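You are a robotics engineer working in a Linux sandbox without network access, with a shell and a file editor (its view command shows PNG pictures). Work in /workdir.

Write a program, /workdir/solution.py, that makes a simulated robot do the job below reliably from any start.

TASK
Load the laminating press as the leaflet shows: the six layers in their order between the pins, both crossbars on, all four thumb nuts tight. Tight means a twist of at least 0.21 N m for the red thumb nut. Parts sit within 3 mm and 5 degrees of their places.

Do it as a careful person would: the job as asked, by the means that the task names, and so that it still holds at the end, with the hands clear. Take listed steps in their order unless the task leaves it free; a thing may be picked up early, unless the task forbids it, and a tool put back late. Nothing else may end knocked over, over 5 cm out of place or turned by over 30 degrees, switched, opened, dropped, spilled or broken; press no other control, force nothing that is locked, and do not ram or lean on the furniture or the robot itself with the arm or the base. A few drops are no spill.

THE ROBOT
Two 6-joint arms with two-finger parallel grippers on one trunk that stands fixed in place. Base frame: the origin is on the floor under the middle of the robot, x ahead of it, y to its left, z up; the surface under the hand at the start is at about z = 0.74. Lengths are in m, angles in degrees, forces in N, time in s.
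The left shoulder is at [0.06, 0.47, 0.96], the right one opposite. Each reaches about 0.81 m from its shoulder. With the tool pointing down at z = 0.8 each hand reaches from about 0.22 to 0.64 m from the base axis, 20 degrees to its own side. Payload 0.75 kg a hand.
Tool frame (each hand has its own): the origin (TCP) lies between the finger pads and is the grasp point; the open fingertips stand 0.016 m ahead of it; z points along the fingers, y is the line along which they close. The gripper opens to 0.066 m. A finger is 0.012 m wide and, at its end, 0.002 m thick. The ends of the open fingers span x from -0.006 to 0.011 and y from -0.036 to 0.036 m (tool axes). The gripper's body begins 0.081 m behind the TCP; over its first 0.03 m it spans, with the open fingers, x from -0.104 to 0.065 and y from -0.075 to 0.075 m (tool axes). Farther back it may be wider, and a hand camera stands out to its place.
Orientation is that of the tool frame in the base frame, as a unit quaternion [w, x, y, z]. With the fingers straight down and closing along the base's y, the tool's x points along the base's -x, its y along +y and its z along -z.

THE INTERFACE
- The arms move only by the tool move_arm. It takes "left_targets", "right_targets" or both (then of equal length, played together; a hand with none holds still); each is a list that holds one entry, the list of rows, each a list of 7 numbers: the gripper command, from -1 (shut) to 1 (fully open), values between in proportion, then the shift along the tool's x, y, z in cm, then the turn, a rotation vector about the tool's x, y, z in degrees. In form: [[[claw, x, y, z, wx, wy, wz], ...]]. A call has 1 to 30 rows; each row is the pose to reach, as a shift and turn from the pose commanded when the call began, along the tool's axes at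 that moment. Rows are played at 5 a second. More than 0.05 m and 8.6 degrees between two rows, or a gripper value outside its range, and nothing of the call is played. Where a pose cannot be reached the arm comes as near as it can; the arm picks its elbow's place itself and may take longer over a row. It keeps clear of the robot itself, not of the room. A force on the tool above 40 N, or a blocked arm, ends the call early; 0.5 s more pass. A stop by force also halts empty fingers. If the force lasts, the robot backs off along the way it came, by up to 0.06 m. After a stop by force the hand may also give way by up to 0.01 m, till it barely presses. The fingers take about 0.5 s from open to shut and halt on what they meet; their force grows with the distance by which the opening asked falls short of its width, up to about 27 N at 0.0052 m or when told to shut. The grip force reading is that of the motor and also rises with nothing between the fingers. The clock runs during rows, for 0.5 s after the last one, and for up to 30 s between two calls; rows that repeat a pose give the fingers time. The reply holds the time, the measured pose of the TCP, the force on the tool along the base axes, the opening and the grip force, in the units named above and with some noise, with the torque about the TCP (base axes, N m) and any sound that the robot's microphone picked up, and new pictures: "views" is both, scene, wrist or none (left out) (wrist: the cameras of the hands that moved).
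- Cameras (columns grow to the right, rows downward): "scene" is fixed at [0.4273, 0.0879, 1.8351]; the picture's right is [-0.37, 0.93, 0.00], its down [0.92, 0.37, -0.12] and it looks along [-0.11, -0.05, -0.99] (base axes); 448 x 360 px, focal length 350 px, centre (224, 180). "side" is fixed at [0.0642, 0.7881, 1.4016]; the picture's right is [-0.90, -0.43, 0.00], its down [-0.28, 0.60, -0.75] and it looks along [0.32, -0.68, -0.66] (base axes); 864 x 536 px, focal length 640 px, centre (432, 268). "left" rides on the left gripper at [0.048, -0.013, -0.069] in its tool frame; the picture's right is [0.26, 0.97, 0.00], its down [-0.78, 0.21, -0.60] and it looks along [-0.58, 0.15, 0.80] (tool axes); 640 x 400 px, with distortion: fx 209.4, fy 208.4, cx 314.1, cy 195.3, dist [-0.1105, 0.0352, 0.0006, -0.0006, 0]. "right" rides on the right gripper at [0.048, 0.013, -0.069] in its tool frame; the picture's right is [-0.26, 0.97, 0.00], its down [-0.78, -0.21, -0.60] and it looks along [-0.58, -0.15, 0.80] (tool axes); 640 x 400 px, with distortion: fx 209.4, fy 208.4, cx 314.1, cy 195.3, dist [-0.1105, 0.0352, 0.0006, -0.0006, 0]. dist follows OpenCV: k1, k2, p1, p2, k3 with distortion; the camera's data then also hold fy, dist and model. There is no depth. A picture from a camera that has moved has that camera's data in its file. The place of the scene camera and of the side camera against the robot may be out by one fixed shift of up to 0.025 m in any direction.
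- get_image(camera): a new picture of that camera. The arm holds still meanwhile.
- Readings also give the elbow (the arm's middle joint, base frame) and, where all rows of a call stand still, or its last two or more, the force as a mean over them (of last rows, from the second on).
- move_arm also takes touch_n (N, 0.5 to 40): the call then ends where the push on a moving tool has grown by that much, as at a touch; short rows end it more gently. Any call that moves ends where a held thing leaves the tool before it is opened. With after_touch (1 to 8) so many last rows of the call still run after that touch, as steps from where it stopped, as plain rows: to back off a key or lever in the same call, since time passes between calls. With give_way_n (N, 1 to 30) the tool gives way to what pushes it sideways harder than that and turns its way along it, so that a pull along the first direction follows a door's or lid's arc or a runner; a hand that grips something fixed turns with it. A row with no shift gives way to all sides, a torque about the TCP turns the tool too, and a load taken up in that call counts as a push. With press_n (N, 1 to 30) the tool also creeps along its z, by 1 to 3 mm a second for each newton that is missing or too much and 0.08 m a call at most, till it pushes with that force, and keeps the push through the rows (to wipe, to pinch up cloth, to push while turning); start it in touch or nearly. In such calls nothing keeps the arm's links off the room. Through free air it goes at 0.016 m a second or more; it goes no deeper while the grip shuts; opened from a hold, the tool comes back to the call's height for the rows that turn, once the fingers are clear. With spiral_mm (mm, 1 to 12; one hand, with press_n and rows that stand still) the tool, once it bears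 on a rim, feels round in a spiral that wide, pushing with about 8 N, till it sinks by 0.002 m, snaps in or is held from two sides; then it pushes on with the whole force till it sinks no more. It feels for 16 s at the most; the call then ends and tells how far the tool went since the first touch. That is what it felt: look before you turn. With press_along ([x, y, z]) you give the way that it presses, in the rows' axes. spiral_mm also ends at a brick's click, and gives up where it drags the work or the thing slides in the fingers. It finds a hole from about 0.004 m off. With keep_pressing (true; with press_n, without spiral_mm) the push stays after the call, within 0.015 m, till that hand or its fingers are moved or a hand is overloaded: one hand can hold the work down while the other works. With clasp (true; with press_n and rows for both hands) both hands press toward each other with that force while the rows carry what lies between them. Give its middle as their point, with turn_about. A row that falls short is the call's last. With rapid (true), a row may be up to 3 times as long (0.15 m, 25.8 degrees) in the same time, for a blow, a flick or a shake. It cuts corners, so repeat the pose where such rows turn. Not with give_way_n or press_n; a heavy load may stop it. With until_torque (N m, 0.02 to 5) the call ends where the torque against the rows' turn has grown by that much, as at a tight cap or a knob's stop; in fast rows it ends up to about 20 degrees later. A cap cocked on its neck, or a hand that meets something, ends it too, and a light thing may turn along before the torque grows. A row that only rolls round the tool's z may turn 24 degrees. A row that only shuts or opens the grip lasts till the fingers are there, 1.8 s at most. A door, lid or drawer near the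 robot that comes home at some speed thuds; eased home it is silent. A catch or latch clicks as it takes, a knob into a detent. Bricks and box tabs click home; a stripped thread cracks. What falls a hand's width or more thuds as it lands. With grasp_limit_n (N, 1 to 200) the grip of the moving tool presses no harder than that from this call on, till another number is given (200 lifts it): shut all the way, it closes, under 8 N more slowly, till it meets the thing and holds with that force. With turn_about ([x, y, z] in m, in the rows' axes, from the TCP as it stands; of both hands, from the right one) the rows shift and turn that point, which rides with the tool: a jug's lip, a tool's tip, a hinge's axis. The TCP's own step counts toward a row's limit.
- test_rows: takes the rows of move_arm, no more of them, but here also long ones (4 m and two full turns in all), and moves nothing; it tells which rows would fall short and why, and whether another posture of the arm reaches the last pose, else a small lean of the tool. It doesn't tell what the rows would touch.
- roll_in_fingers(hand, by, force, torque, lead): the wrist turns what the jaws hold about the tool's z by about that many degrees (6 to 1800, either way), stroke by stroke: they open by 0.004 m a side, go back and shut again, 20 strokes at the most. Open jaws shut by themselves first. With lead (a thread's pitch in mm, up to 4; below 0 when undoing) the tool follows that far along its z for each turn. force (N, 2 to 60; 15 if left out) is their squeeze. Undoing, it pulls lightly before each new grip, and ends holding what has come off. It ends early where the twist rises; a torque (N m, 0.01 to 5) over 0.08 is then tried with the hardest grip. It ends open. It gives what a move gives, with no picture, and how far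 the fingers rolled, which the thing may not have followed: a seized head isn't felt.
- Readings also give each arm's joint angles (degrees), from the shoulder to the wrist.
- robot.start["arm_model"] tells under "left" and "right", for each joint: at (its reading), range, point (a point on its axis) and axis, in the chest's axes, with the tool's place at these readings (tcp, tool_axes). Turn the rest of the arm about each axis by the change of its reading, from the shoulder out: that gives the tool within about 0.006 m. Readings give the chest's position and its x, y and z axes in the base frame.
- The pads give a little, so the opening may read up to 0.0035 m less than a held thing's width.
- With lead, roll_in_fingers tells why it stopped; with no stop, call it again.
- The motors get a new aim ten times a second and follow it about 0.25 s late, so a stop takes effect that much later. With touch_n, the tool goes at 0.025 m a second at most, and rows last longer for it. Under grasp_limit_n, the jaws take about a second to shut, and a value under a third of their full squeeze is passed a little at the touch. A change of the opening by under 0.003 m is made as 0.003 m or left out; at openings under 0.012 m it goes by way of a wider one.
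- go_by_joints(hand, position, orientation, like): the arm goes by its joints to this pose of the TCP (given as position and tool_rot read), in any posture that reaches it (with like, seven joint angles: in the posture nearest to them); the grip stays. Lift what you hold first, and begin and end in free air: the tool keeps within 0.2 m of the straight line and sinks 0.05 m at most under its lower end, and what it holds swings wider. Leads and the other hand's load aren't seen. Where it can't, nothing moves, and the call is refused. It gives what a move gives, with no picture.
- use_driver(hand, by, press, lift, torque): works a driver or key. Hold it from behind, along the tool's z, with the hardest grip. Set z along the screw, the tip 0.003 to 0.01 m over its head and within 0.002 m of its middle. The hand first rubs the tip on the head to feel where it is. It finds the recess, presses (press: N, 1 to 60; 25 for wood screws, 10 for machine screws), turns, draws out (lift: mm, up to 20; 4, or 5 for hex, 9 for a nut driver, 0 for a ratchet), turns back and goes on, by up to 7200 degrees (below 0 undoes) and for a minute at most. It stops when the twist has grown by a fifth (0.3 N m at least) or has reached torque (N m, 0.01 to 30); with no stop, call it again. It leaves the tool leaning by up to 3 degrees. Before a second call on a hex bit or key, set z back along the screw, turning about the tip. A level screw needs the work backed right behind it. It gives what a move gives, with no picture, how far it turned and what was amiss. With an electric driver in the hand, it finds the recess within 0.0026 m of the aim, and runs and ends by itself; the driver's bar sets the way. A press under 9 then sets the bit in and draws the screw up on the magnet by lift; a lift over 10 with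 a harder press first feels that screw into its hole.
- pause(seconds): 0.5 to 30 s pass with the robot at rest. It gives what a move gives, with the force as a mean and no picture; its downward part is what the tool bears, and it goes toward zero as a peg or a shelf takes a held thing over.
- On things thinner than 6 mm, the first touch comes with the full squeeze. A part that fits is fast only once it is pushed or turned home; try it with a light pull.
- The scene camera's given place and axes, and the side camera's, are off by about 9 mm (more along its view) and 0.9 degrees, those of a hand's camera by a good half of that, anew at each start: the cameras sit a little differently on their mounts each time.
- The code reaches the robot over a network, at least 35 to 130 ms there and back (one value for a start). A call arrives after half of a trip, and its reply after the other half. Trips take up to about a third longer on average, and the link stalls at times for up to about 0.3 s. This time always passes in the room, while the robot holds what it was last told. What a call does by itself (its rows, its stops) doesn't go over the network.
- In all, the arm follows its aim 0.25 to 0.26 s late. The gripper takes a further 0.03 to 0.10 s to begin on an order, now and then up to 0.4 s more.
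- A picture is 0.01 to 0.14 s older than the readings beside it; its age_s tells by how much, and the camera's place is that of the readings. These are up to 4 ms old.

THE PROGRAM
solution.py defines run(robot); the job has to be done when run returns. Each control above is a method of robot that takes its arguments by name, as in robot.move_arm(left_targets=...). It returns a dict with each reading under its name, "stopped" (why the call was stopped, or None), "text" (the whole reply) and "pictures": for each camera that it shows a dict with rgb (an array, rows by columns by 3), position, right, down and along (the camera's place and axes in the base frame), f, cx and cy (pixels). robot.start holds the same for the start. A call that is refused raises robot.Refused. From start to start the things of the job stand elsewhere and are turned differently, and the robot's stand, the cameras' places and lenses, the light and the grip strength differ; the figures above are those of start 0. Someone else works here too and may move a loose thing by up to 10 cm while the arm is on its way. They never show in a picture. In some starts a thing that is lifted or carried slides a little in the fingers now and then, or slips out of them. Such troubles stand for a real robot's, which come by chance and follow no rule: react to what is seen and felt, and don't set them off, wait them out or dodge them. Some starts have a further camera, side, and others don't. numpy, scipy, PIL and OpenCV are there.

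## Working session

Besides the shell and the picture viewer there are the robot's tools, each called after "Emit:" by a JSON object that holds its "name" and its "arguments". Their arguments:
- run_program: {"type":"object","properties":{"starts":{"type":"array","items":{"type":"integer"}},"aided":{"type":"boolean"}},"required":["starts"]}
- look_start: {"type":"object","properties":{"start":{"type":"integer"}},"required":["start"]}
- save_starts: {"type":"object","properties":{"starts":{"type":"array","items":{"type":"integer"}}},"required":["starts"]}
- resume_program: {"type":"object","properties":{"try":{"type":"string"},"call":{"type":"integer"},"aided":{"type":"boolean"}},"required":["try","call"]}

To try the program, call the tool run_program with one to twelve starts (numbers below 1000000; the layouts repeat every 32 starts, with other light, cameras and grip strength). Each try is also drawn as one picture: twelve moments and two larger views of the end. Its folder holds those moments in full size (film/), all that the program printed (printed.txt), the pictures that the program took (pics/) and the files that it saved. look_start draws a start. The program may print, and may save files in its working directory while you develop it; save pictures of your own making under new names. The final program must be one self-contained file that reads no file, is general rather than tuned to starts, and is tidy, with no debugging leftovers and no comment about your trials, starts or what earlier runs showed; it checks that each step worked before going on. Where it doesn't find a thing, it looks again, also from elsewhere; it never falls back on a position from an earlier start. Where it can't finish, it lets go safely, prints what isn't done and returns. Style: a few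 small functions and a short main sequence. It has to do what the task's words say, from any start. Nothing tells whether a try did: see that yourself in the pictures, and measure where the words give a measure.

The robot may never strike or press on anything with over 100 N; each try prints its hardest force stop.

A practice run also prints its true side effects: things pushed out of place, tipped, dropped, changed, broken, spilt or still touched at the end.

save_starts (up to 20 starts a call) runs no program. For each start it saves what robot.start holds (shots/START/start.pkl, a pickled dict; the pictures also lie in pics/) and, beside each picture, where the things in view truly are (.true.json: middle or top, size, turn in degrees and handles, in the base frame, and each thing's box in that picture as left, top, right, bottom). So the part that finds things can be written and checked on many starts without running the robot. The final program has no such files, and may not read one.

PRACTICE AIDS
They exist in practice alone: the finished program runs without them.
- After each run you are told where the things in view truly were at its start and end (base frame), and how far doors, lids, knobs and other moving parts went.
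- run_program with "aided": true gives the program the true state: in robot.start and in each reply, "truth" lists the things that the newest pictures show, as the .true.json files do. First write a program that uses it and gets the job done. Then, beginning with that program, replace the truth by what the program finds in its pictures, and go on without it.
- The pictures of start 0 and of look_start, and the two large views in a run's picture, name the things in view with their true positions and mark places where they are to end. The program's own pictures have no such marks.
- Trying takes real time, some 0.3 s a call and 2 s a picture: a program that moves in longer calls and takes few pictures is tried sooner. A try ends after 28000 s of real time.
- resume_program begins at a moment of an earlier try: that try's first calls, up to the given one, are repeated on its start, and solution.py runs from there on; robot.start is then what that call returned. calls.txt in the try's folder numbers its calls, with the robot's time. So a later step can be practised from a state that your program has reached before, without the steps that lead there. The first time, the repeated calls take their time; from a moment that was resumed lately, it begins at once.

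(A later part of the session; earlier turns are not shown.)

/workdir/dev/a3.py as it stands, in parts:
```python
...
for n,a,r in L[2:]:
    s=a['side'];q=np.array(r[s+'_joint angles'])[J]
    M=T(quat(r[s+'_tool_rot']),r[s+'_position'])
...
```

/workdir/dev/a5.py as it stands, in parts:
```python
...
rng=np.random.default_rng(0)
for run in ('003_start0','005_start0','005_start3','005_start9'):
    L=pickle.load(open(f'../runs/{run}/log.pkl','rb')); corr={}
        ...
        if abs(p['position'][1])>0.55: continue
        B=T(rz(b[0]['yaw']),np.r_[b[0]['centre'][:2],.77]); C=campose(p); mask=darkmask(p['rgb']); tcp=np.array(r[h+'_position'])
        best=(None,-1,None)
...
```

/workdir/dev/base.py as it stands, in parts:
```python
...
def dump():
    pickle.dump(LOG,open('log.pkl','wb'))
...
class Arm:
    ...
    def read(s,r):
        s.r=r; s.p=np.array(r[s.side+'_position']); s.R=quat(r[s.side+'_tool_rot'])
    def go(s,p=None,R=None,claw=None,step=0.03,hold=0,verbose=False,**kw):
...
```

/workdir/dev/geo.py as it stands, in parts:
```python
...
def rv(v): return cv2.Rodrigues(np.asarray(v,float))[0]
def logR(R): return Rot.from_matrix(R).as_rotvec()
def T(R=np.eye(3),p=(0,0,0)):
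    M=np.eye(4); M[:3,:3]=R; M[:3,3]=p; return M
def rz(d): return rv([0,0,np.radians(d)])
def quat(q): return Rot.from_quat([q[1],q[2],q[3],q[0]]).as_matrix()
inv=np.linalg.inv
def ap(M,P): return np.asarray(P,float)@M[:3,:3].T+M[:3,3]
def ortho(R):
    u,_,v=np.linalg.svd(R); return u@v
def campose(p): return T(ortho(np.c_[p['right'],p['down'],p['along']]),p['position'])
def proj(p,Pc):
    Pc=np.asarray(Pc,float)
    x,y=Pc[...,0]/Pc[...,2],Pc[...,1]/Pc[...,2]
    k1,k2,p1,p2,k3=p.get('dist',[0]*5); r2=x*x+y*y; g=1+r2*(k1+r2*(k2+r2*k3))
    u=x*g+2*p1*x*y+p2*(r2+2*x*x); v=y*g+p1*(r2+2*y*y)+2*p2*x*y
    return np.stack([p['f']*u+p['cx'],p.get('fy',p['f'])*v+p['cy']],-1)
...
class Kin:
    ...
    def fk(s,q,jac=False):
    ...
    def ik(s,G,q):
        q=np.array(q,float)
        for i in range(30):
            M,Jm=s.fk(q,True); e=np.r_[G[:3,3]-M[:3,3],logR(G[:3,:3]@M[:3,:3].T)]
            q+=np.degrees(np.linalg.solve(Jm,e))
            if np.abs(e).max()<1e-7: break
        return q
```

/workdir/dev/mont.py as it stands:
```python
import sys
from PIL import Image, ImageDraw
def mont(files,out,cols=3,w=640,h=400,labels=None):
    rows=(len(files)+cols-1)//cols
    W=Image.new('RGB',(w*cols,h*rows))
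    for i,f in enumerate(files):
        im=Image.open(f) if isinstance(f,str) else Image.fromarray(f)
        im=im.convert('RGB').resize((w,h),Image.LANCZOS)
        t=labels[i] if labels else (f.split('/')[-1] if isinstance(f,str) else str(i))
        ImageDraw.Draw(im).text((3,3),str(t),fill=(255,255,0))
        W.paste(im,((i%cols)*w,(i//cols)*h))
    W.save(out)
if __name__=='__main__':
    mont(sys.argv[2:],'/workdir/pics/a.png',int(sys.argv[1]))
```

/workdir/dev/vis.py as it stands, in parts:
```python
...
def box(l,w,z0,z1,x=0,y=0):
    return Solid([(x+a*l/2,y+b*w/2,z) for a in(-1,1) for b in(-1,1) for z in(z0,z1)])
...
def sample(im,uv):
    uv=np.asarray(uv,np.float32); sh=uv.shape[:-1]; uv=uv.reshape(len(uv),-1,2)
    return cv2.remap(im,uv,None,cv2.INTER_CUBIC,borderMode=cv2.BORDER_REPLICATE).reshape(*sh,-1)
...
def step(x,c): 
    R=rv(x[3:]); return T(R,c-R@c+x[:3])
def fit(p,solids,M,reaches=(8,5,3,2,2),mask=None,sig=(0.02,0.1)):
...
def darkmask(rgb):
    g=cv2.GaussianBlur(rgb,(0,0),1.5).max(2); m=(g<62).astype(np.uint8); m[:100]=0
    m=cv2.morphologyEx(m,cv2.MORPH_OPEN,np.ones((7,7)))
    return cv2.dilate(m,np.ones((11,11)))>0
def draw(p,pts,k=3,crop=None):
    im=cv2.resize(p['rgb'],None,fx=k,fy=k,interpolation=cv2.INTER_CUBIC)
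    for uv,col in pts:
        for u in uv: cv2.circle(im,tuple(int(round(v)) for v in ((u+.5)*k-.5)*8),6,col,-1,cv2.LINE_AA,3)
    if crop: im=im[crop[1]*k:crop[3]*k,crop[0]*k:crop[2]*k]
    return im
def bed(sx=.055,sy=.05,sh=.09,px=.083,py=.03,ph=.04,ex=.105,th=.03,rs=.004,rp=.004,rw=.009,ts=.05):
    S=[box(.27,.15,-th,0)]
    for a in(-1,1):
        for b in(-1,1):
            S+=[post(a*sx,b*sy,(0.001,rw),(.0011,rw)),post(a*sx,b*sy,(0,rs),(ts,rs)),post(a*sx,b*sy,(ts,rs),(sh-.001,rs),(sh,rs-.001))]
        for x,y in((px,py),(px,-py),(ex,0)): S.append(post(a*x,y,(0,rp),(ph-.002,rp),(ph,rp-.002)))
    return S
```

```bash
cd /workdir/dev; cat > a6.py <<'E'
from vis import *
F=[f for f in pickle.load(open('bedfits.pkl','rb')) if f['sc']>0.62 and np.linalg.norm(f['M'][:3,3])<0.33]
g=dict(sx=.055,sy=.05,sh=.089,px=.083,py=.03,ph=.04,ex=.105,th=.026,rs=.004,rp=.004,rw=.009,ts=.05)
names=['sx','sy','sh','px','py','ph','ex','th','rs','rp','rw','rlow']
for it in range(4):
    S=bed(**g); A=np.zeros((12,12));b=np.zeros(12);scs=[]
    for f in F:
        p=f['p'];M,sc,inf=fit(p,S,f['M'],(2,2),darkmask(p['rgb']));f['M']=M;f['inf']=inf;scs.append(sc)
        P,n,I=inf['P'],inf['n'],inf['I'];Pc=ap(M,P);r=((inf['q']-proj(p,Pc))*n).sum(1)
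        G=np.stack([((proj(p,Pc+e*1e-6)-proj(p,Pc))*n).sum(1)*1e6 for e in np.eye(3)],1);Jm=np.c_[G,np.cross(Pc-M[:3,3],G)];Go=G@M[:3,:3]
        k=(I-1)%9; stud=(I>0)&(k<6); pin=(I>0)&(k>=6); end=(I>0)&(k==8)
        cen=np.array([s.corners.mean(0) for s in S])[I]; rad=(P-cen)*[1,1,0]; rad/=np.linalg.norm(rad,axis=1)[:,None]; gr=(Go*rad).sum(1)
        gx,gy,gz=Go[:,0]*np.sign(P[:,0]),Go[:,1]*np.sign(P[:,1]),Go[:,2]
        Js=np.stack([gx*stud,gy*stud,gz*stud*(P[:,2]>g['sh']-.0011),gx*(pin&~end),gy*(pin&~end),gz*pin*(P[:,2]>g['ph']-.0021),gx*end,-gz*(I==0)*(P[:,2]<-g['th']+1e-5),gr*stud*(k%3==2),gr*pin,gr*stud*(k%3==0),gr*stud*(k%3==1)],1)
        w=inf['w']/(1+(r/0.8)**2)**2; Ja=np.c_[Jm,Js];H=Ja.T@(Ja*w[:,None]);v=Ja.T@(w*r)
        K=H[6:,:6]@inv(H[:6,:6]);A+=H[6:,6:]-K@H[:6,6:];b+=v[6:]-K@v[:6]
    d=np.linalg.solve(A+np.eye(12)*1e4,b)
    for nme,x in zip(names[:-1],d): g[nme]+=x
    print(len(F),np.mean(scs).round(3),{k:round(float(v)*1000,2) for k,v in g.items()},d[-1]*1000)
F.sort(key=lambda f:inv(f['M'])[2,3]);ims=[]
for f in (F[1],F[8]):
    p=f['p'];ims.append(draw(p,[(proj(p,ap(f['M'],f['inf']['P'])),(0,255,0))],4,(200,0,440,260)))
cv2.imwrite('../pics/b.png',np.hstack(ims)[...,::-1])
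E
time OMP_NUM_THREADS=1 python3 a6.py
```

```text
99 0.754 {'sx': 55.12, 'sy': 50.09, 'sh': 89.11, 'px': 83.13, 'py': 29.81, 'ph': 40.19, 'ex': 104.89, 'th': 26.12, 'rs': 3.95, 'rp': 3.92, 'rw': 9.03, 'ts': 50.0} -0.21352626009101644
99 0.772 {'sx': 55.19, 'sy': 50.13, 'sh': 89.19, 'px': 83.19, 'py': 29.73, 'ph': 40.26, 'ex': 104.85, 'th': 26.2, 'rs': 3.92, 'rp': 3.9, 'rw': 9.05, 'ts': 50.0} -0.19028978926328535
99 0.777 {'sx': 55.22, 'sy': 50.16, 'sh': 89.26, 'px': 83.21, 'py': 29.69, 'ph': 40.28, 'ex': 104.84, 'th': 26.24, 'rs': 3.89, 'rp': 3.89, 'rw': 9.07, 'ts': 50.0} -0.17584252802695816
99 0.78 {'sx': 55.23, 'sy': 50.17, 'sh': 89.3, 'px': 83.22, 'py': 29.68, 'ph': 40.28, 'ex': 104.83, 'th': 26.3, 'rs': 3.88, 'rp': 3.88, 'rw': 9.07, 'ts': 50.0} -0.16427461843619603
real	0m18.349s
user	0m17.015s
sys	0m1.067s
```

View /workdir/pics/b.png

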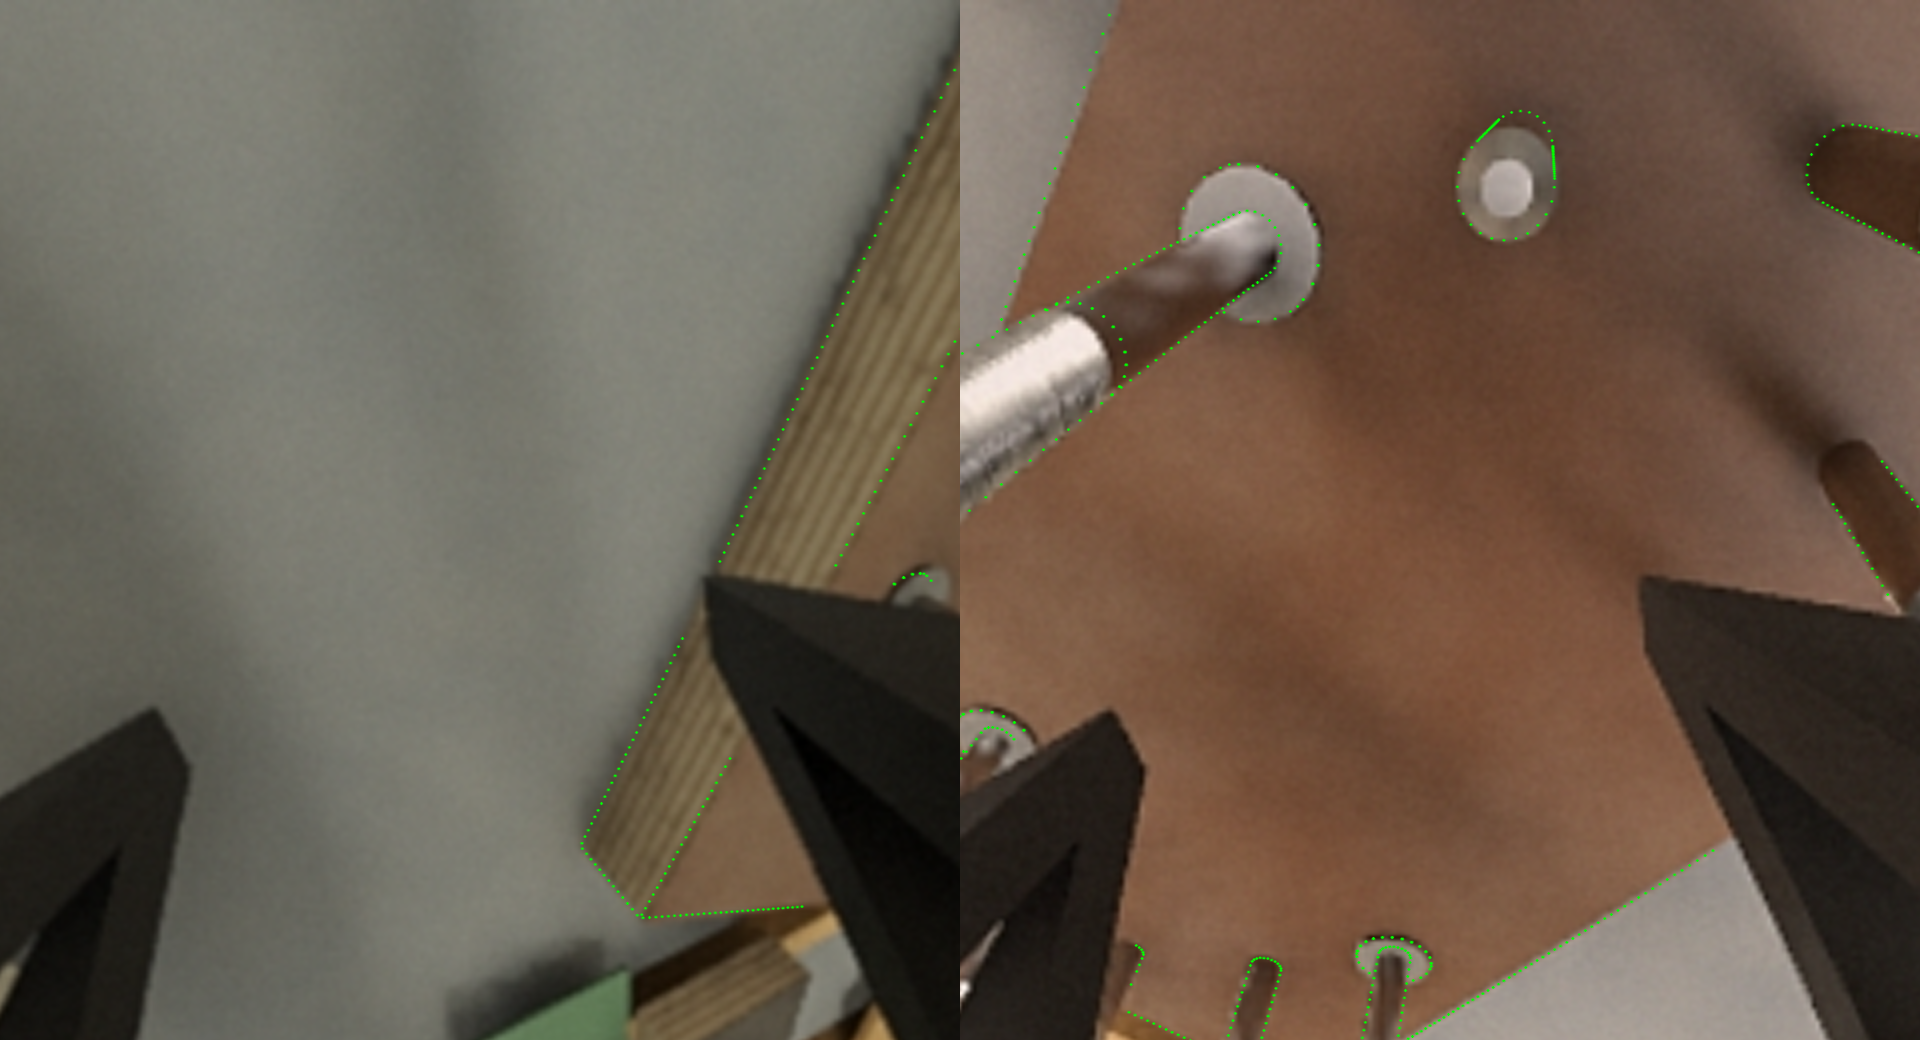

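```bash
cd /workdir/dev
cat > a7.py <<'E'
from vis import *
F=[f for f in pickle.load(open('bedfits.pkl','rb')) if f['sc']>0.62 and abs(f['p']['position'][1])<0.5]
S=bed(sh=.089,py=.0296,ex=.1046,th=.0265,ts=.055); S[0]=box(.2694,.1494,-.0265,0)
for f in F:
    p=f['p'];f['M'],f['sc'],f['inf']=fit(p,S,f['M'],(4,3,3,2,2,2,2),darkmask(p['rgb']))
pickle.dump(F,open('bedfits2.pkl','wb'))
E
OMP_NUM_THREADS=1 python3 a7.py
cat > a8.py <<'E'
from geo import *
import sys
from scipy.optimize import least_squares
FF=pickle.load(open('bedfits2.pkl','rb'))
for run,h in [('005_start0','left'),('005_start0','right'),('005_start3','left'),('005_start3','right'),('005_start9','left'),('005_start9','right')]:
    F=[f for f in FF if f['h']==h and (f['run']==run or run=='005_start0' and f['run']=='003_start0') and f['sc']>0.66 and len(f['inf']['P'])>400]
    keys=[f['B'].tobytes() for f in F]; k0=max(set(keys),key=keys.count); F=[f for f,k in zip(F,keys) if k==k0]
    K=Kin(F[0]['model'])
    Xs=[inv(T(quat(f['r'][h+'_tool_rot']),f['r'][h+'_position']))@campose(f['p']) for f in F]; X=np.mean(Xs,0); X[:3,:3]=ortho(X[:3,:3])
    for f in F:
        f['q']=K.ik(campose(f['p'])@inv(X),np.array(f['r'][h+'_joint angles'])[J])
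        f['L']=np.linalg.cholesky(inv(inv(f['inf']['H'])*1.0+np.diag(np.repeat([.0003,.002],3)**2))).T
    def model(x,f):
        q=f['q']; r=np.radians(q); M0=K.fk(q); reach=np.linalg.norm((M0[:3,3]-K.pt[1])[:2])
        d=x[:6].copy(); d[1]+=x[15]*(reach-.5); d[2]+=x[16]*(np.sin(r[1]+r[2])-1); d[4]+=x[17]*np.sin(r[1]+r[2]+r[4])
        M=K.fk(q+d); M[:3,3]+=x[18:21]/1000+x[21]*(M0[:3,3]-M[:3,3])
        return M@T(rv(np.radians(x[9:12]))@X[:3,:3],X[:3,3]+x[6:9]/1000)
    def errs(x):
        B=F[0]['B']@T(rz(x[14]),[x[12]/1000,x[13]/1000,0.0005]);E=[]
        for f in F:
            M=inv(model(x,f))@B; E.append(np.r_[M[:3,3]-f['M'][:3,3],logR(M[:3,:3]@f['M'][:3,:3].T)])
        return np.array(E),B
    print(run,h,len(F),(X[:3,3]*1000).round(2),np.degrees(logR(X[:3,:3])).round(2))
    for name,ex in(('offs',[1e-4]*7),('sag',[5,5,5,1e-4,1e-4,1e-4,1e-4]),('sag+shift',[5,5,5,20,20,20,1e-4]),('all',[5,5,5,20,20,20,2])):
        sig=np.r_[[3]*6,[5]*3,[.5]*3,.4,.4,.4,ex]
        o=least_squares(lambda x:np.r_[np.concatenate([f['L']@e for f,e in zip(F,errs(x)[0])]),x/sig],np.zeros(22),loss='soft_l1',x_scale=sig)
        print('  ',name,round(o.cost/len(F),2),o.x.round(1))
    if len(sys.argv)>1 and h=='left' and run!='005_start3':
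        B=errs(o.x)[1]
        for f in F:
            Ct=B@inv(f['M']);C=model(o.x,f);E=Ct@inv(C);tcp=np.array(f['r'][h+'_position']);Rr=rz(-f['q'][0]).T
            print('      ',f['i'],f['q'].round(),(Rr@(ap(E,tcp)-tcp)*1000).round(1),np.degrees(Rr@logR(E[:3,:3])).round(2))
E
OMP_NUM_THREADS=1 python3 a8.py
```

```text
005_start0 left 34 [ 47.97 -13.67 -69.61] [-31.14 -24.    72.44]
   offs 3.79 [ 1.1  0.1 -0.2 -0.9 -1.6  2.5  0.4  0.4 -4.8 -0.3 -0.6 -0.1  0.3 -3.4 -0.8  0.   0.   0.  -0.   0.  -0.   0. ]
   sag 3.63 [ 1.   0.  -0.  -0.9 -1.7  2.5  0.3  0.5 -4.5 -0.3 -0.6 -0.1  0.3 -2.9 -0.8  0.3  0.5  0.2 -0.   0.  -0.   0. ]
   sag+shift 3.37 [ 0.2 -0.  -0.1 -0.9 -1.6  2.5  0.3  0.4 -5.2 -0.3 -0.6 -0.1  0.   0.  -0.   0.4  0.4  0.2 -6.8 -1.3 -1.5  0. ]
   all 3.23 [ -0.7   0.4  -0.6  -0.9  -1.5   2.2   0.4   0.4  -5.9  -0.3  -0.6  -0.1   0.    0.    0.6  -0.1   0.4   0.6 -10.8  -4.9  -1.    0.3]
005_start0 right 13 [ 46.41  12.13 -69.07] [-25.66 -33.32 100.84]
   offs 2.43 [ 0.   0.2 -0.1 -0.4  0.5  1.2  4.9  5.4 -4.8 -0.5  0.1  0.  -0.3 -0.4 -0.5  0.  -0.  -0.   0.   0.   0.   0. ]
   sag 2.31 [-0.  -0.  -0.1 -0.4  0.5  1.3  4.8  5.4 -4.  -0.5  0.2  0.  -0.3 -0.5 -0.5  0.6 -0.7  0.   0.   0.  -0.   0. ]
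   sag+shift 2.07 [ 0.5 -0.3  0.  -0.5  0.7  1.3  5.   5.5 -5.1 -0.5  0.1  0.  -0.   0.  -0.   1.1 -0.6 -0.2  5.5 -1.1 -2.9 -0. ]
   all 2.03 [ 0.4 -0.2  0.  -0.4  0.6  1.2  5.   5.5 -5.5 -0.5  0.2  0.  -0.   0.  -0.1  0.8 -0.3 -0.2  5.6 -0.4 -3.2 -0.5]
005_start3 left 14 [ 48.02 -13.65 -69.56] [-31.2  -24.01  72.4 ]
   offs 11.57 [-0.6  0.1 -0.2  3.1 -2.7  1.  -1.4  3.3  4.6  0.4 -0.7 -0.   4.2  7.7 -0.3  0.   0.   0.  -0.   0.  -0.   0. ]
   sag 9.8 [-0.8 -0.4  0.1  3.1 -2.6  0.7 -1.   3.6  6.8  0.4 -0.7 -0.   1.8  6.1 -0.4  1.2 -0.6  3.8 -0.   0.  -0.   0. ]
   sag+shift 7.97 [ -1.1   0.3  -0.6   3.1  -2.7   0.8  -1.7   2.9   5.2   0.3  -0.7  -0.    0.    0.   -0.   -0.3  -0.    4.2 -11.5   2.1   1.   -0. ]
   all 7.96 [ -1.    0.2  -0.5   3.1  -2.7   0.9  -1.7   3.    5.5   0.3  -0.7  -0.    0.    0.   -0.1  -0.2  -0.    4.2 -11.2   2.8   0.9  -0.1]
005_start3 right 20 [ 46.43  12.12 -69.09] [-25.66 -33.4  100.75]
   offs 9.85 [-0.4  0.2 -0.4 -0.1  1.4 -0.2  2.8  4.6 -1.2 -0.  -0.1 -0.   1.3 -0.1 -0.7 -0.  -0.  -0.   0.   0.   0.  -0. ]
   sag 9.62 [-0.4  0.3 -0.6 -0.2  1.4 -0.2  2.9  4.6 -0.9 -0.  -0.1 -0.   1.1 -0.1 -0.7  0.2 -0.8 -0.1  0.   0.   0.  -0. ]
   sag+shift 9.43 [ 0.3  0.2 -0.5 -0.2  1.5 -0.2  3.2  4.6 -1.1 -0.  -0.1 -0.   0.  -0.  -0.   0.3 -0.8 -0.2  6.4 -3.8 -0.3 -0. ]
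   all 9.33 [ 0.1  0.3 -0.4 -0.2  1.3 -0.2  3.2  4.5 -2.  -0.  -0.1 -0.   0.  -0.  -0.3 -0.1 -0.5 -0.2  5.4 -1.4 -0.1 -0.5]
005_start9 left 22 [ 48.01 -13.64 -69.63] [-31.11 -24.    72.47]
   offs 1.92 [-0.8 -0.3 -0.2  1.7  1.   1.5  2.1  3.8 -3.5  0.6 -0.2 -0.1  0.1  0.1  0.1  0.   0.   0.  -0.   0.  -0.   0. ]
   sag 1.86 [-0.8 -0.3 -0.3  1.7  1.1  1.4  2.1  3.8 -3.   0.6 -0.2 -0.1  0.1  0.1  0.1  0.1 -0.1  0.3 -0.   0.   0.   0. ]
   sag+shift 1.84 [-0.7 -0.2 -0.3  1.7  1.1  1.4  2.1  3.8 -2.8  0.6 -0.2 -0.1  0.  -0.  -0.  -0.2 -0.   0.4  0.4  1.2  0.8  0. ]
   all 1.83 [-0.6 -0.2 -0.3  1.7  1.1  1.4  2.1  3.8 -2.7  0.6 -0.2 -0.1  0.  -0.  -0.1 -0.1 -0.1  0.4  0.8  1.5  0.9  0.1]
005_start9 right 21 [ 46.32  12.16 -69.11] [-25.68 -33.31 100.86]
   offs 4.77 [ 0.  -0.2  0.1  0.8 -0.9  1.8  6.6  4.6 -3.6 -0.4 -0.5  0.  -0.4  0.2  0.7  0.   0.   0.  -0.  -0.  -0.   0. ]
   sag 4.49 [-0.  -0.2  0.2  0.9 -1.   1.6  6.4  4.7 -3.5 -0.3 -0.5  0.  -0.3  0.1  0.8  0.1  0.5  0.5 -0.  -0.  -0.   0. ]
   sag+shift 4.41 [-0.8 -0.3  0.1  0.9 -0.9  1.6  6.3  4.7 -4.1 -0.3 -0.5  0.   0.   0.   0.1  0.1  0.5  0.5 -8.3  3.8 -1.4  0. ]
   all 4.4 [-0.8 -0.3  0.1  0.9 -0.9  1.6  6.3  4.7 -4.3 -0.4 -0.5  0.   0.   0.   0.1  0.   0.5  0.5 -7.6  3.7 -1.2  0.1]
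```

```bash
cd /workdir/dev; python3 - <<'E'
s=open('a8.py').read()
s=s.replace("(('offs',[1e-4]*7),('sag',[5,5,5,1e-4,1e-4,1e-4,1e-4]),('sag+shift',[5,5,5,20,20,20,1e-4]),('all',[5,5,5,20,20,20,2]))","(('offs',[1e-4]*3+[5,5,5,1e-4]),)")
s=s.replace("h=='left' and run!='005_start3'","(run[-1],h) in (('9','left'),('3','left'),('9','right'),('3','right'))")
s=s.replace("np.degrees(Rr@logR(E[:3,:3])).round(2))","np.degrees(Rr@logR(E[:3,:3])).round(2),round(f['sc'],2),(K.ik(Ct@inv(C)@K.fk(f['q']),f['q'])-f['q']).round(2))")
open('a9.py','w').write(s)
E
OMP_NUM_THREADS=1 python3 a9.py v | grep -v start0 | tail -n +3 | sed 's/  */ /g'
```

```text
005_start3 left 14 [ 48.02 -13.65 -69.56] [-31.2 -24.01 72.4 ]
 offs 9.46 [ -0.8 0.1 -0.5 3.1 -2.5 1.1 -1.8 3. 3.8 0.3 -0.7 -0. 0. 0. -0.1 0. -0. 0. -10.1 3.6 -2.1 0. ]
 6 [ 3. -13. 115. 1. 77. -56.] [-2.1 0.2 3.4] [ 0.37 -0.22 0.12] 0.71 [ 0.23 -0.68 -0. -0.39 0.46 0.44]
 7 [ 35. -7. 124. 1. 61. -25.] [ 0.5 -0.4 0.1] [ 0.15 0.1 -0.04] 0.7 [ 0.17 0.14 -0.18 -0.17 0.14 0.21]
 8 [ 15. 23. 88. 0. 68. -81.] [-0.7 -0.2 0.2] [ 0.08 -0.11 0.08] 0.76 [ 0.06 -0.2 0.29 -0.09 -0.2 0.18]
 9 [ 17. 49. 42. 1. 88. -97.] [-0.1 0.2 0.6] [ 0.06 0.16 -0.03] 0.77 [ 0.01 0.18 -0.44 -0.06 0.43 -0.02]
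 10 [ 19. -18. 142. 1. 56. -43.] [-0.5 0.2 2.8] [-0.02 0.33 0.09] 0.69 [-0.09 -0.25 -0.43 0.02 1.01 -0. ]
 11 [ 25. 16. 106. 0. 58. -56.] [ 0.1 0.2 -0.7] [ 0.02 -0.04 -0.06] 0.73 [-0.03 0.06 0.06 -0.02 -0.16 -0.08]
 13 [ 48. 54. 17. -10. 117. -17.] [4.1 7.5 0.9] [ 0.04 -0.07 0.65] 0.78 [-0.78 -1.26 2.68 0.19 -1.49 0.22]
 14 [ 23. 19. 87. 26. 70. -70.] [-0.9 -0.1 -0.2] [-0.06 -0.26 -0.01] 0.73 [-0.02 -0.3 0.54 0.15 -0.43 -0.28]
 15 [41. 35. 73. 9. 68. 44.] [-0. 0.4 -0.4] [-0.04 -0.14 -0.2 ] 0.79 [-0.06 -0.04 0.18 0.08 -0.23 -0.32]
 16 [ 41. 32. 79. 8. 68. -49.] [-0.5 -0.5 -0.2] [ 0.01 -0.06 0.07] 0.77 [ 0.06 -0.12 0.26 -0. -0.22 0.1 ]
 17 [34. 32. 81. 9. 65. 26.] [ 0.4 0.2 -0.2] [-0.13 -0.06 -0.19] 0.72 [-0.09 0.08 -0.07 0.16 -0.02 -0.35]
 18 [36. 35. 70. 9. 72. 81.] [ 0.2 0.3 -0.4] [-0.09 0.03 -0.04] 0.8 [-0.07 0.1 -0.09 0.1 0.04 -0.13]
 19 [ 32. 63. 15. 16. 113. -33.] [7.7 8.4 1.7] [-0.07 0.07 0.67] 0.76 [ -0.88 11.3 -22.75 1.07 11.06 3.22]
 20 [41. 57. 36. 2. 87. 52.] [-1. 0.3 -0.2] [-0.24 0.04 -0.03] 0.73 [-0.11 -0.38 0.79 0.24 -0.36 -0.17]
005_start3 right 20 [ 46.43 12.12 -69.09] [-25.66 -33.4 100.75]
 offs 9.67 [ 0.1 0.2 -0.3 -0.2 1.4 -0.2 3.1 4.7 -1.3 -0. -0.1 -0. 0. -0. -0.3 -0. -0. -0. 4.5 -1.9 -0. -0. ]
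 36 [ 4. -13. 115. 1. 77. -56.] [-2. 0. 0.3] [ 0. -0.01 -0.33] 0.72 [ 0.06 -0.4 0.33 0. 0.06 0.39]
 37 [ 36. -6. 124. 0. 61. -27.] [-2. -0.3 -0.6] [ 0.04 -0.58 -0.03] 0.72 [ 0.72 -0.23 0.4 -0.63 -0.38 1.05]
 38 [ 16. 23. 89. 0. 68. -80.] [-0.6 1.1 -1. ] [ 0.21 0.03 -0.09] 0.73 [ 0.07 0.03 0.16 0.21 -0.27 0.08]
 39 [ 18. 49. 44. -0. 88. -95.] [0.8 1.7 0.8] [ 0.09 -0.12 0.04] 0.82 [ 0.09 0.39 -0.89 0.01 0.35 0.05]
 40 [ 20. -18. 142. 0. 56. -44.] [-2.6 -0.4 0.7] [-0.15 -0.25 -0.17] 0.67 [ 0.64 -0.61 0.35 -0.34 0.18 1. ]
 41 [ 26. 16. 106. 0. 58. -56.] [-0.5 0.4 -0.9] [ 0.13 0.16 -0.08] 0.7 [-0.01 0.08 0.07 0.24 -0.15 -0.06]
 43 [ 45. 63. 12. -0. 105. -77.] [ 0. -1.8 -3. ] [-0.35 -0.05 -0.03] 0.81 [ 0.01 -3.13 6.85 -0.05 -3.37 0.05]
 44 [ 47. 63. 12. -0. 105. -27.] [ 0.6 -1.5 -0.1] [ 0.21 -0. 0.06] 0.76 [-0.04 -4.64 9.28 -0.01 -4.85 -0.06]
 45 [36. 28. 72. 17. 71. 4.] [-1.1 0.2 -0.1] [ 0.01 -0.21 -0.14] 0.75 [ 0.22 -0.11 0.18 -0.25 -0.25 0.35]
 46 [ 44. 58. 17. 5. 102. -15.] [ 0. -5.8 -12.2] [-2.15 0.16 -0.05] 0.76 [-0.05 -1.43 5.18 0.05 -1.58 -0.14]
 47 [ 44. 59. 17. 5. 102. -15.] [-0. -1.4 0.9] [0.37 0.02 0.01] 0.77 [-0.01 -3.19 6.15 -0.02 -3.31 -0.32]
 48 [ 45. 60. 13. 7. 104. -75.] [ 0. -1.1 -0.2] [ 0.28 -0.13 -0.16] 0.8 [ 0.04 -3.87 7.72 -0.25 -4.12 -0.36]
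 49 [48. 30. 73. 1. 66. -2.] [ 0.5 -0.1 0.1] [0.1 0.06 0.09] 0.75 [-0.08 -0.1 0.17 0.09 -0.17 -0.19]
 51 [ 57. 19. 109. -20. 28. 82.] [ 0.2 -0.7 1.8] [-0.4 0.66 0.06] 0.72 [-0.35 -0.34 -0.02 2.06 0.19 -1.94]
 52 [47. 43. 64. -4. 63. 28.] [ 0. -0.1 0.6] [ 0.09 0.07 -0. ] 0.76 [-0.02 -0.12 0.12 0.07 -0.08 -0.03]
 53 [ 58. 52. 41. -12. 92. -12.] [0.2 1.3 1. ] [-0. 0.04 0.08] 0.75 [-0.08 0.36 -0.89 0.02 0.46 -0.27]
 54 [56. 38. 68. -9. 73. 7.] [0.6 0.1 0.1] [0.15 0.03 0.1 ] 0.68 [-0.05 -0.16 0.29 -0.04 -0.29 -0.1 ]
 55 [ 59. 66. 17. -9. 106. -11.] [ 1.9 -2.7 -5.8] [-1. -0.69 0.06] 0.72 [ 0. -0.03 1.32 -0.13 -0.09 -0.06]
 57 [ 64. 32. 87. -15. 61. 99.] [1. 0.5 1.9] [-0.46 0.62 0.08] 0.73 [-0.45 -0.3 -0.03 0.92 0.07 -1. ]
 58 [ 64. 32. 87. -15. 61. 99.] [1. 0.4 1.7] [-0.39 0.56 0.1 ] 0.72 [-0.41 -0.29 0.03 0.8 0.02 -0.91]
005_start9 left 22 [ 48.01 -13.64 -69.63] [-31.11 -24. 72.47]
 offs 1.91 [-0.7 -0.3 -0.2 1.7 1. 1.5 2.1 3.8 -3.5 0.6 -0.2 -0.1 0. -0. 0. -0. 0. 0. 0.5 0.8 0. 0. ]
 6 [ 3. -13. 115. 0. 78. -56.] [0. 0.8 0.3] [0.07 0.11 0.29] 0.74 [-0.11 0.06 -0.12 -0.08 0.16 0.2 ]
 8 [ 15. 23. 88. 0. 68. -99.] [ 0.4 0.3 -1.7] [-0.21 0.22 -0.02] 0.78 [-0.13 0.33 -0.19 0.23 0.08 -0.23]
 9 [ 17. 49. 43. 0. 88. -121.] [-0.9 0.6 -4.3] [-0.58 0.35 0.2 ] 0.76 [-0.27 0.18 0.5 0.58 -0.32 -0.09]
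 10 [ 19. -18. 141. 0. 57. -44.] [-0.1 -0.6 -1.4] [ 0.13 -0.4 -0.05] 0.7 [ 0.28 -0.11 0.41 -0.16 -0.7 0.31]
 11 [ 25. 16. 106. 0. 58. -71.] [-0. 0.4 -1. ] [-0.28 0.11 0.02] 0.74 [-0.2 0.16 -0.02 0.34 -0.02 -0.36]
 13 [ 52. 54. 17. -13. 124. -7.] [-0.7 -0. 0.2] [ 0.1 -0.24 0.05] 0.84 [ 0.03 -1.91 3.69 0.21 -1.95 0.6 ]
 14 [ 31. 8. 96. 16. 67. -51.] [-0.6 0.4 -1. ] [-0.13 -0.12 0.05] 0.82 [-0.12 -0.14 0.41 0.19 -0.35 -0.22]
 15 [45. 29. 80. 2. 70. 58.] [0.2 0.1 0.4] [-0.01 0.09 -0.09] 0.83 [-0.02 0.07 -0.2 0.01 0.22 -0.1 ]
 16 [ 46. 26. 84. 2. 70. -33.] [ 0.1 0.5 -0.2] [-0.2 -0.09 0.02] 0.82 [-0.14 -0.04 0.1 0.21 -0.15 -0.2 ]
 17 [39. 25. 91. 2. 65. 42.] [ 0.1 0.2 -0.1] [-0.13 -0.02 -0.12] 0.81 [-0.08 0.01 0. 0.14 -0.02 -0.27]
 18 [41. 28. 79. 2. 73. 95.] [ 0.3 0.1 -0.1] [-0.06 0.26 0.01] 0.81 [-0.04 0.24 -0.39 0.06 0.41 -0.03]
 19 [ 35. 56. 21. 7. 119. -71.] [-0. 0.7 0.2] [-0.06 -0.04 0.12] 0.75 [-0.1 -0.14 0.23 0.06 -0.13 0.01]
 20 [43. 39. 67. 2. 76. 14.] [ 0.3 -0. -0. ] [-0.12 0.13 -0.03] 0.82 [-0.04 0.17 -0.29 0.12 0.25 -0.1 ]
 21 [ 57. 38. 47. -13. 102. 7.] [-0.2 -0.4 0.1] [ 0.2 -0.21 0.15] 0.84 [ 0.11 -0.25 0.42 -0.16 -0.32 0.33]
 22 [42. 28. 82. 2. 71. 67.] [0.4 0.4 0.2] [-0.16 0.08 -0.13] 0.83 [-0.11 0.11 -0.23 0.16 0.21 -0.28]
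 23 [39. 29. 81. 2. 70. 44.] [0.2 0.2 0.1] [-0.12 0.02 -0.08] 0.78 [-0.07 0.05 -0.11 0.12 0.08 -0.19]
 24 [42. 23. 93. 2. 65. 54.] [0.2 0.3 0.2] [-0.15 0.04 -0.18] 0.81 [-0.11 0.05 -0.12 0.16 0.12 -0.35]
 25 [ 38. 27. 81. 2. 72. -92.] [ 0.2 0.6 -0.8] [-0.35 0.14 0.02] 0.84 [-0.22 0.19 -0.14 0.37 0.11 -0.31]
 26 [44. 28. 81. 2. 69. 78.] [0.3 0.1 0.2] [-0.07 0.1 -0.07] 0.82 [-0.04 0.11 -0.23 0.07 0.22 -0.12]
 27 [ 51. 19. 88. -7. 69. 175.] [0.4 0.3 0.3] [-0.18 0.21 0.04] 0.82 [-0.12 0.19 -0.37 0.22 0.37 -0.18]
 28 [ 37. 32. 77. 18. 69. -14.] [-0.1 0.3 -0.3] [-0.14 0.01 -0.04] 0.82 [-0.09 0.03 0.03 0.16 0. -0.19]
 29 [ 44. 63. 14. 9. 111. -21.] [-0.9 0.4 0.3] [-0.12 -0.08 0.21] 0.88 [-0.09 -2.36 4.68 0.01 -2.38 -0.25]
005_start9 right 21 [ 46.32 12.16 -69.11] [-25.68 -33.31 100.86]
 offs 4.71 [-0.3 -0.2 0. 0.8 -0.9 1.8 6.6 4.5 -3.8 -0.4 -0.5 0. 0. 0. 0.4 0. 0. 0. -4. 1.3 -0.5 0. ]
 37 [ 35. -7. 124. 1. 61. -42.] [-3.2 3.1 8.8] [-1.01 -0.86 -0.15] 0.76 [ 1.58 -0.05 -1.83 -1.32 2.55 2.32]
 38 [ 15. 23. 88. 1. 68. -87.] [-0.9 1.5 -1.3] [-0.06 0.23 -0.05] 0.7 [ 0.19 0.23 -0.1 0.07 0.09 0.22]
 39 [ 17. 48. 44. 1. 88. -98.] [-2.3 -0.3 -3. ] [ 0.05 0.27 -0.13] 0.66 [ 0.04 -0.42 1.35 0.2 -0.74 0.14]
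 40 [ 19. -18. 141. 1. 57. -57.] [ 0. -0.2 4.5] [-0.37 0.24 -0.1 ] 0.71 [ 0.09 -0.31 -0.76 -0.19 1.48 0.31]
 41 [ 25. 16. 106. 1. 57. -68.] [-1.3 -0.5 0.9] [ 0.23 -0.53 -0.08] 0.71 [ 0.24 -0.57 0.69 -0.31 -0.64 0.48]
 43 [ 52. 62. 13. 0. 106. -67.] [ 0.3 0.6 -1.2] [0.03 0.24 0.02] 0.74 [-0.12 -0.62 1.49 0.24 -0.95 -0.08]
 44 [ 53. 61. 14. 0. 104. -54.] [-0.3 1.1 -0.6] [0. 0.11 0.05] 0.79 [ -0.03 12.28 -24.64 0.13 12.33 0.02]
 45 [ 38. 45. 40. 20. 95. -20.] [-0.1 -0.5 -1.3] [-0.02 0.14 0.1 ] 0.8 [-0.04 -0.14 0.53 0.13 -0.28 -0.25]
 46 [ 44. 57. 15. 13. 107. -29.] [ 0.7 -0.5 -1. ] [ 0.13 0.2 -0.04] 0.76 [-0.14 -2.13 4.45 0.06 -2.37 -0.62]
 47 [ 44. 57. 13. 13. 108. -29.] [ 0.5 -0.6 -1.7] [ 0.2 0.24 -0.09] 0.79 [-0.13 -3.41 7.14 -0. -3.83 -0.9 ]
 49 [ 42. 28. 73. 19. 72. -53.] [-0.4 -0.7 0.2] [ 0.09 -0.15 0.01] 0.74 [ 0.1 -0.24 0.34 -0.14 -0.23 0.05]
 50 [ 46. 35. 80. 14. 54. -85.] [ 0.1 -0.7 -1. ] [ 0.14 0.21 -0.01] 0.73 [-0.09 -0.11 0.46 0.36 -0.44 -0.35]
 51 [ 37. 15. 113. 44. 38. -24.] [-1.2 3. 4.8] [-1.1 -0.48 0.17] 0.7 [ 0.59 0.06 -1.75 -3.29 1.43 3.76]
 52 [ 45. 40. 66. 13. 63. -20.] [ 0.1 -0.3 -0.4] [-0.22 0.05 -0.01] 0.78 [-0.02 0.1 -0.13 0.03 0.24 0.03]
 53 [ 57. 29. 79. -6. 66. -51.] [-1. -0.7 -0.3] [ 0.27 -0.3 -0.03] 0.74 [ 0.29 -0.09 0.26 -0.47 -0.24 0.49]
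 54 [ 32. 11. 108. 37. 46. -30.] [-1. -0.3 0.8] [ 0.19 -0.26 -0.06] 0.71 [ 0.2 -0.34 0.33 -0.08 -0.4 0.11]
 55 [ 49. 56. 16. 12. 108. -38.] [0.2 1.2 5.6] [ 1.43 0.28 -0.01] 0.78 [-0.07 -3. 4.81 -0.09 -3.2 -0.71]
 56 [ 55. 35. 67. 5. 71. 120.] [-2.6 2.5 2.1] [-0.9 -1. 0.16] 0.78 [ 0.41 1.54 -3.25 -0.77 2.85 0.63]
 57 [44. 20. 89. 18. 62. 39.] [ 0.2 -0.2 -0.7] [ 0.12 0.08 -0.01] 0.74 [-0.07 -0.05 0.25 0.15 -0.28 -0.2 ]
 58 [ 61. 31. 62. -5. 81. -67.] [ 0.2 -0.8 -0. ] [ 0.16 -0.05 0.01] 0.76 [ 0.08 -0.28 0.5 -0.14 -0.32 0.1 ]
 60 [ 43. 25. 102. 25. 36. 2.] [-0. -0.5 -0.2] [ 0.01 0.12 -0.13] 0.71 [-0.04 -0.05 0.17 0.22 -0.11 -0.08]
```

```bash
cd /workdir/dev
cat > a10.py <<'E'
from vis import *
from mont import mont
from scipy.optimize import least_squares
def things(s):
    th={}
    for c in ['scene','side','left','right']:
        for t in json.load(open(f'../shots/{s}/pics/000_{c}.true.json'))['things']: th.setdefault((t['name'],tuple(t['centre'])),t)
    return list(th.values())
if __name__=='__main__':
  ims=[]
  for s in range(32):
    p=pickle.load(open(f'../shots/{s}/start.pkl','rb'))['pictures']['scene']; C=campose(p)
    th=[t for t in json.load(open(f'../shots/{s}/pics/000_scene.true.json'))['things'] if t['name'].split()[0] in('red','beech','cork') and 'box' in t]
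    P=np.array([t['centre'] for t in th]);U=np.array([[(t['box'][0]+t['box'][2])/2,(t['box'][1]+t['box'][3])/2] for t in th])
    o=least_squares(lambda x:np.r_[(proj(p,ap(inv(step(x,C[:3,3])@C),P))-U).ravel(),x/.03],np.zeros(6)); C=step(o.x,C[:3,3])@C
    if s<8: print((o.x[:3]*1000).round(),np.degrees(o.x[3:]).round(1))
    X,Y=np.meshgrid(np.arange(.75,.1,-.003),np.arange(.56,-.56,-.003),indexing='ij')
    im=sample(p['rgb'],proj(p,ap(inv(C),np.stack([X,Y,X*0+.745],-1)))).copy()
    px=lambda x,y:(int((.56-y)/.003),int((.75-x)/.003))
    for sg in(1,-1): cv2.circle(im,px(.06,.47*sg),int(.58/.003),(0,0,255),1)
    for t in things(s):
        c=np.array([[a*t['size'][0]/2,b*t['size'][1]/2,0] for a,b in((1,1),(1,-1),(-1,-1),(-1,1))])@rz(t['yaw']).T+t['centre']
        cv2.polylines(im,[np.array([px(*v[:2]) for v in c])],True,(255,0,255) if t['name']=='press bed' else (0,255,0))
    ims.append(im)
  mont(ims,'../pics/b.png',6,320,186)
E
python3 a10.py
```

```text
[-13.   6. -14.] [0.6 1.2 0.5]
[ 25. -24.  -6.] [0.6 0.6 0.5]
[-13.   3.   8.] [1.  0.4 0.4]
[ 23. -21. -20.] [ 0.2 -0.5 -0.4]
[-6.  1. 12.] [ 0.6 -0.1 -0.2]
[ -7. -10. -14.] [ 0.   0.4 -0.4]
[  7. -15.  -9.] [-0.6  0.8 -0.1]
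[ 43. -19.   3.] [0.3 1.7 0.4]
```

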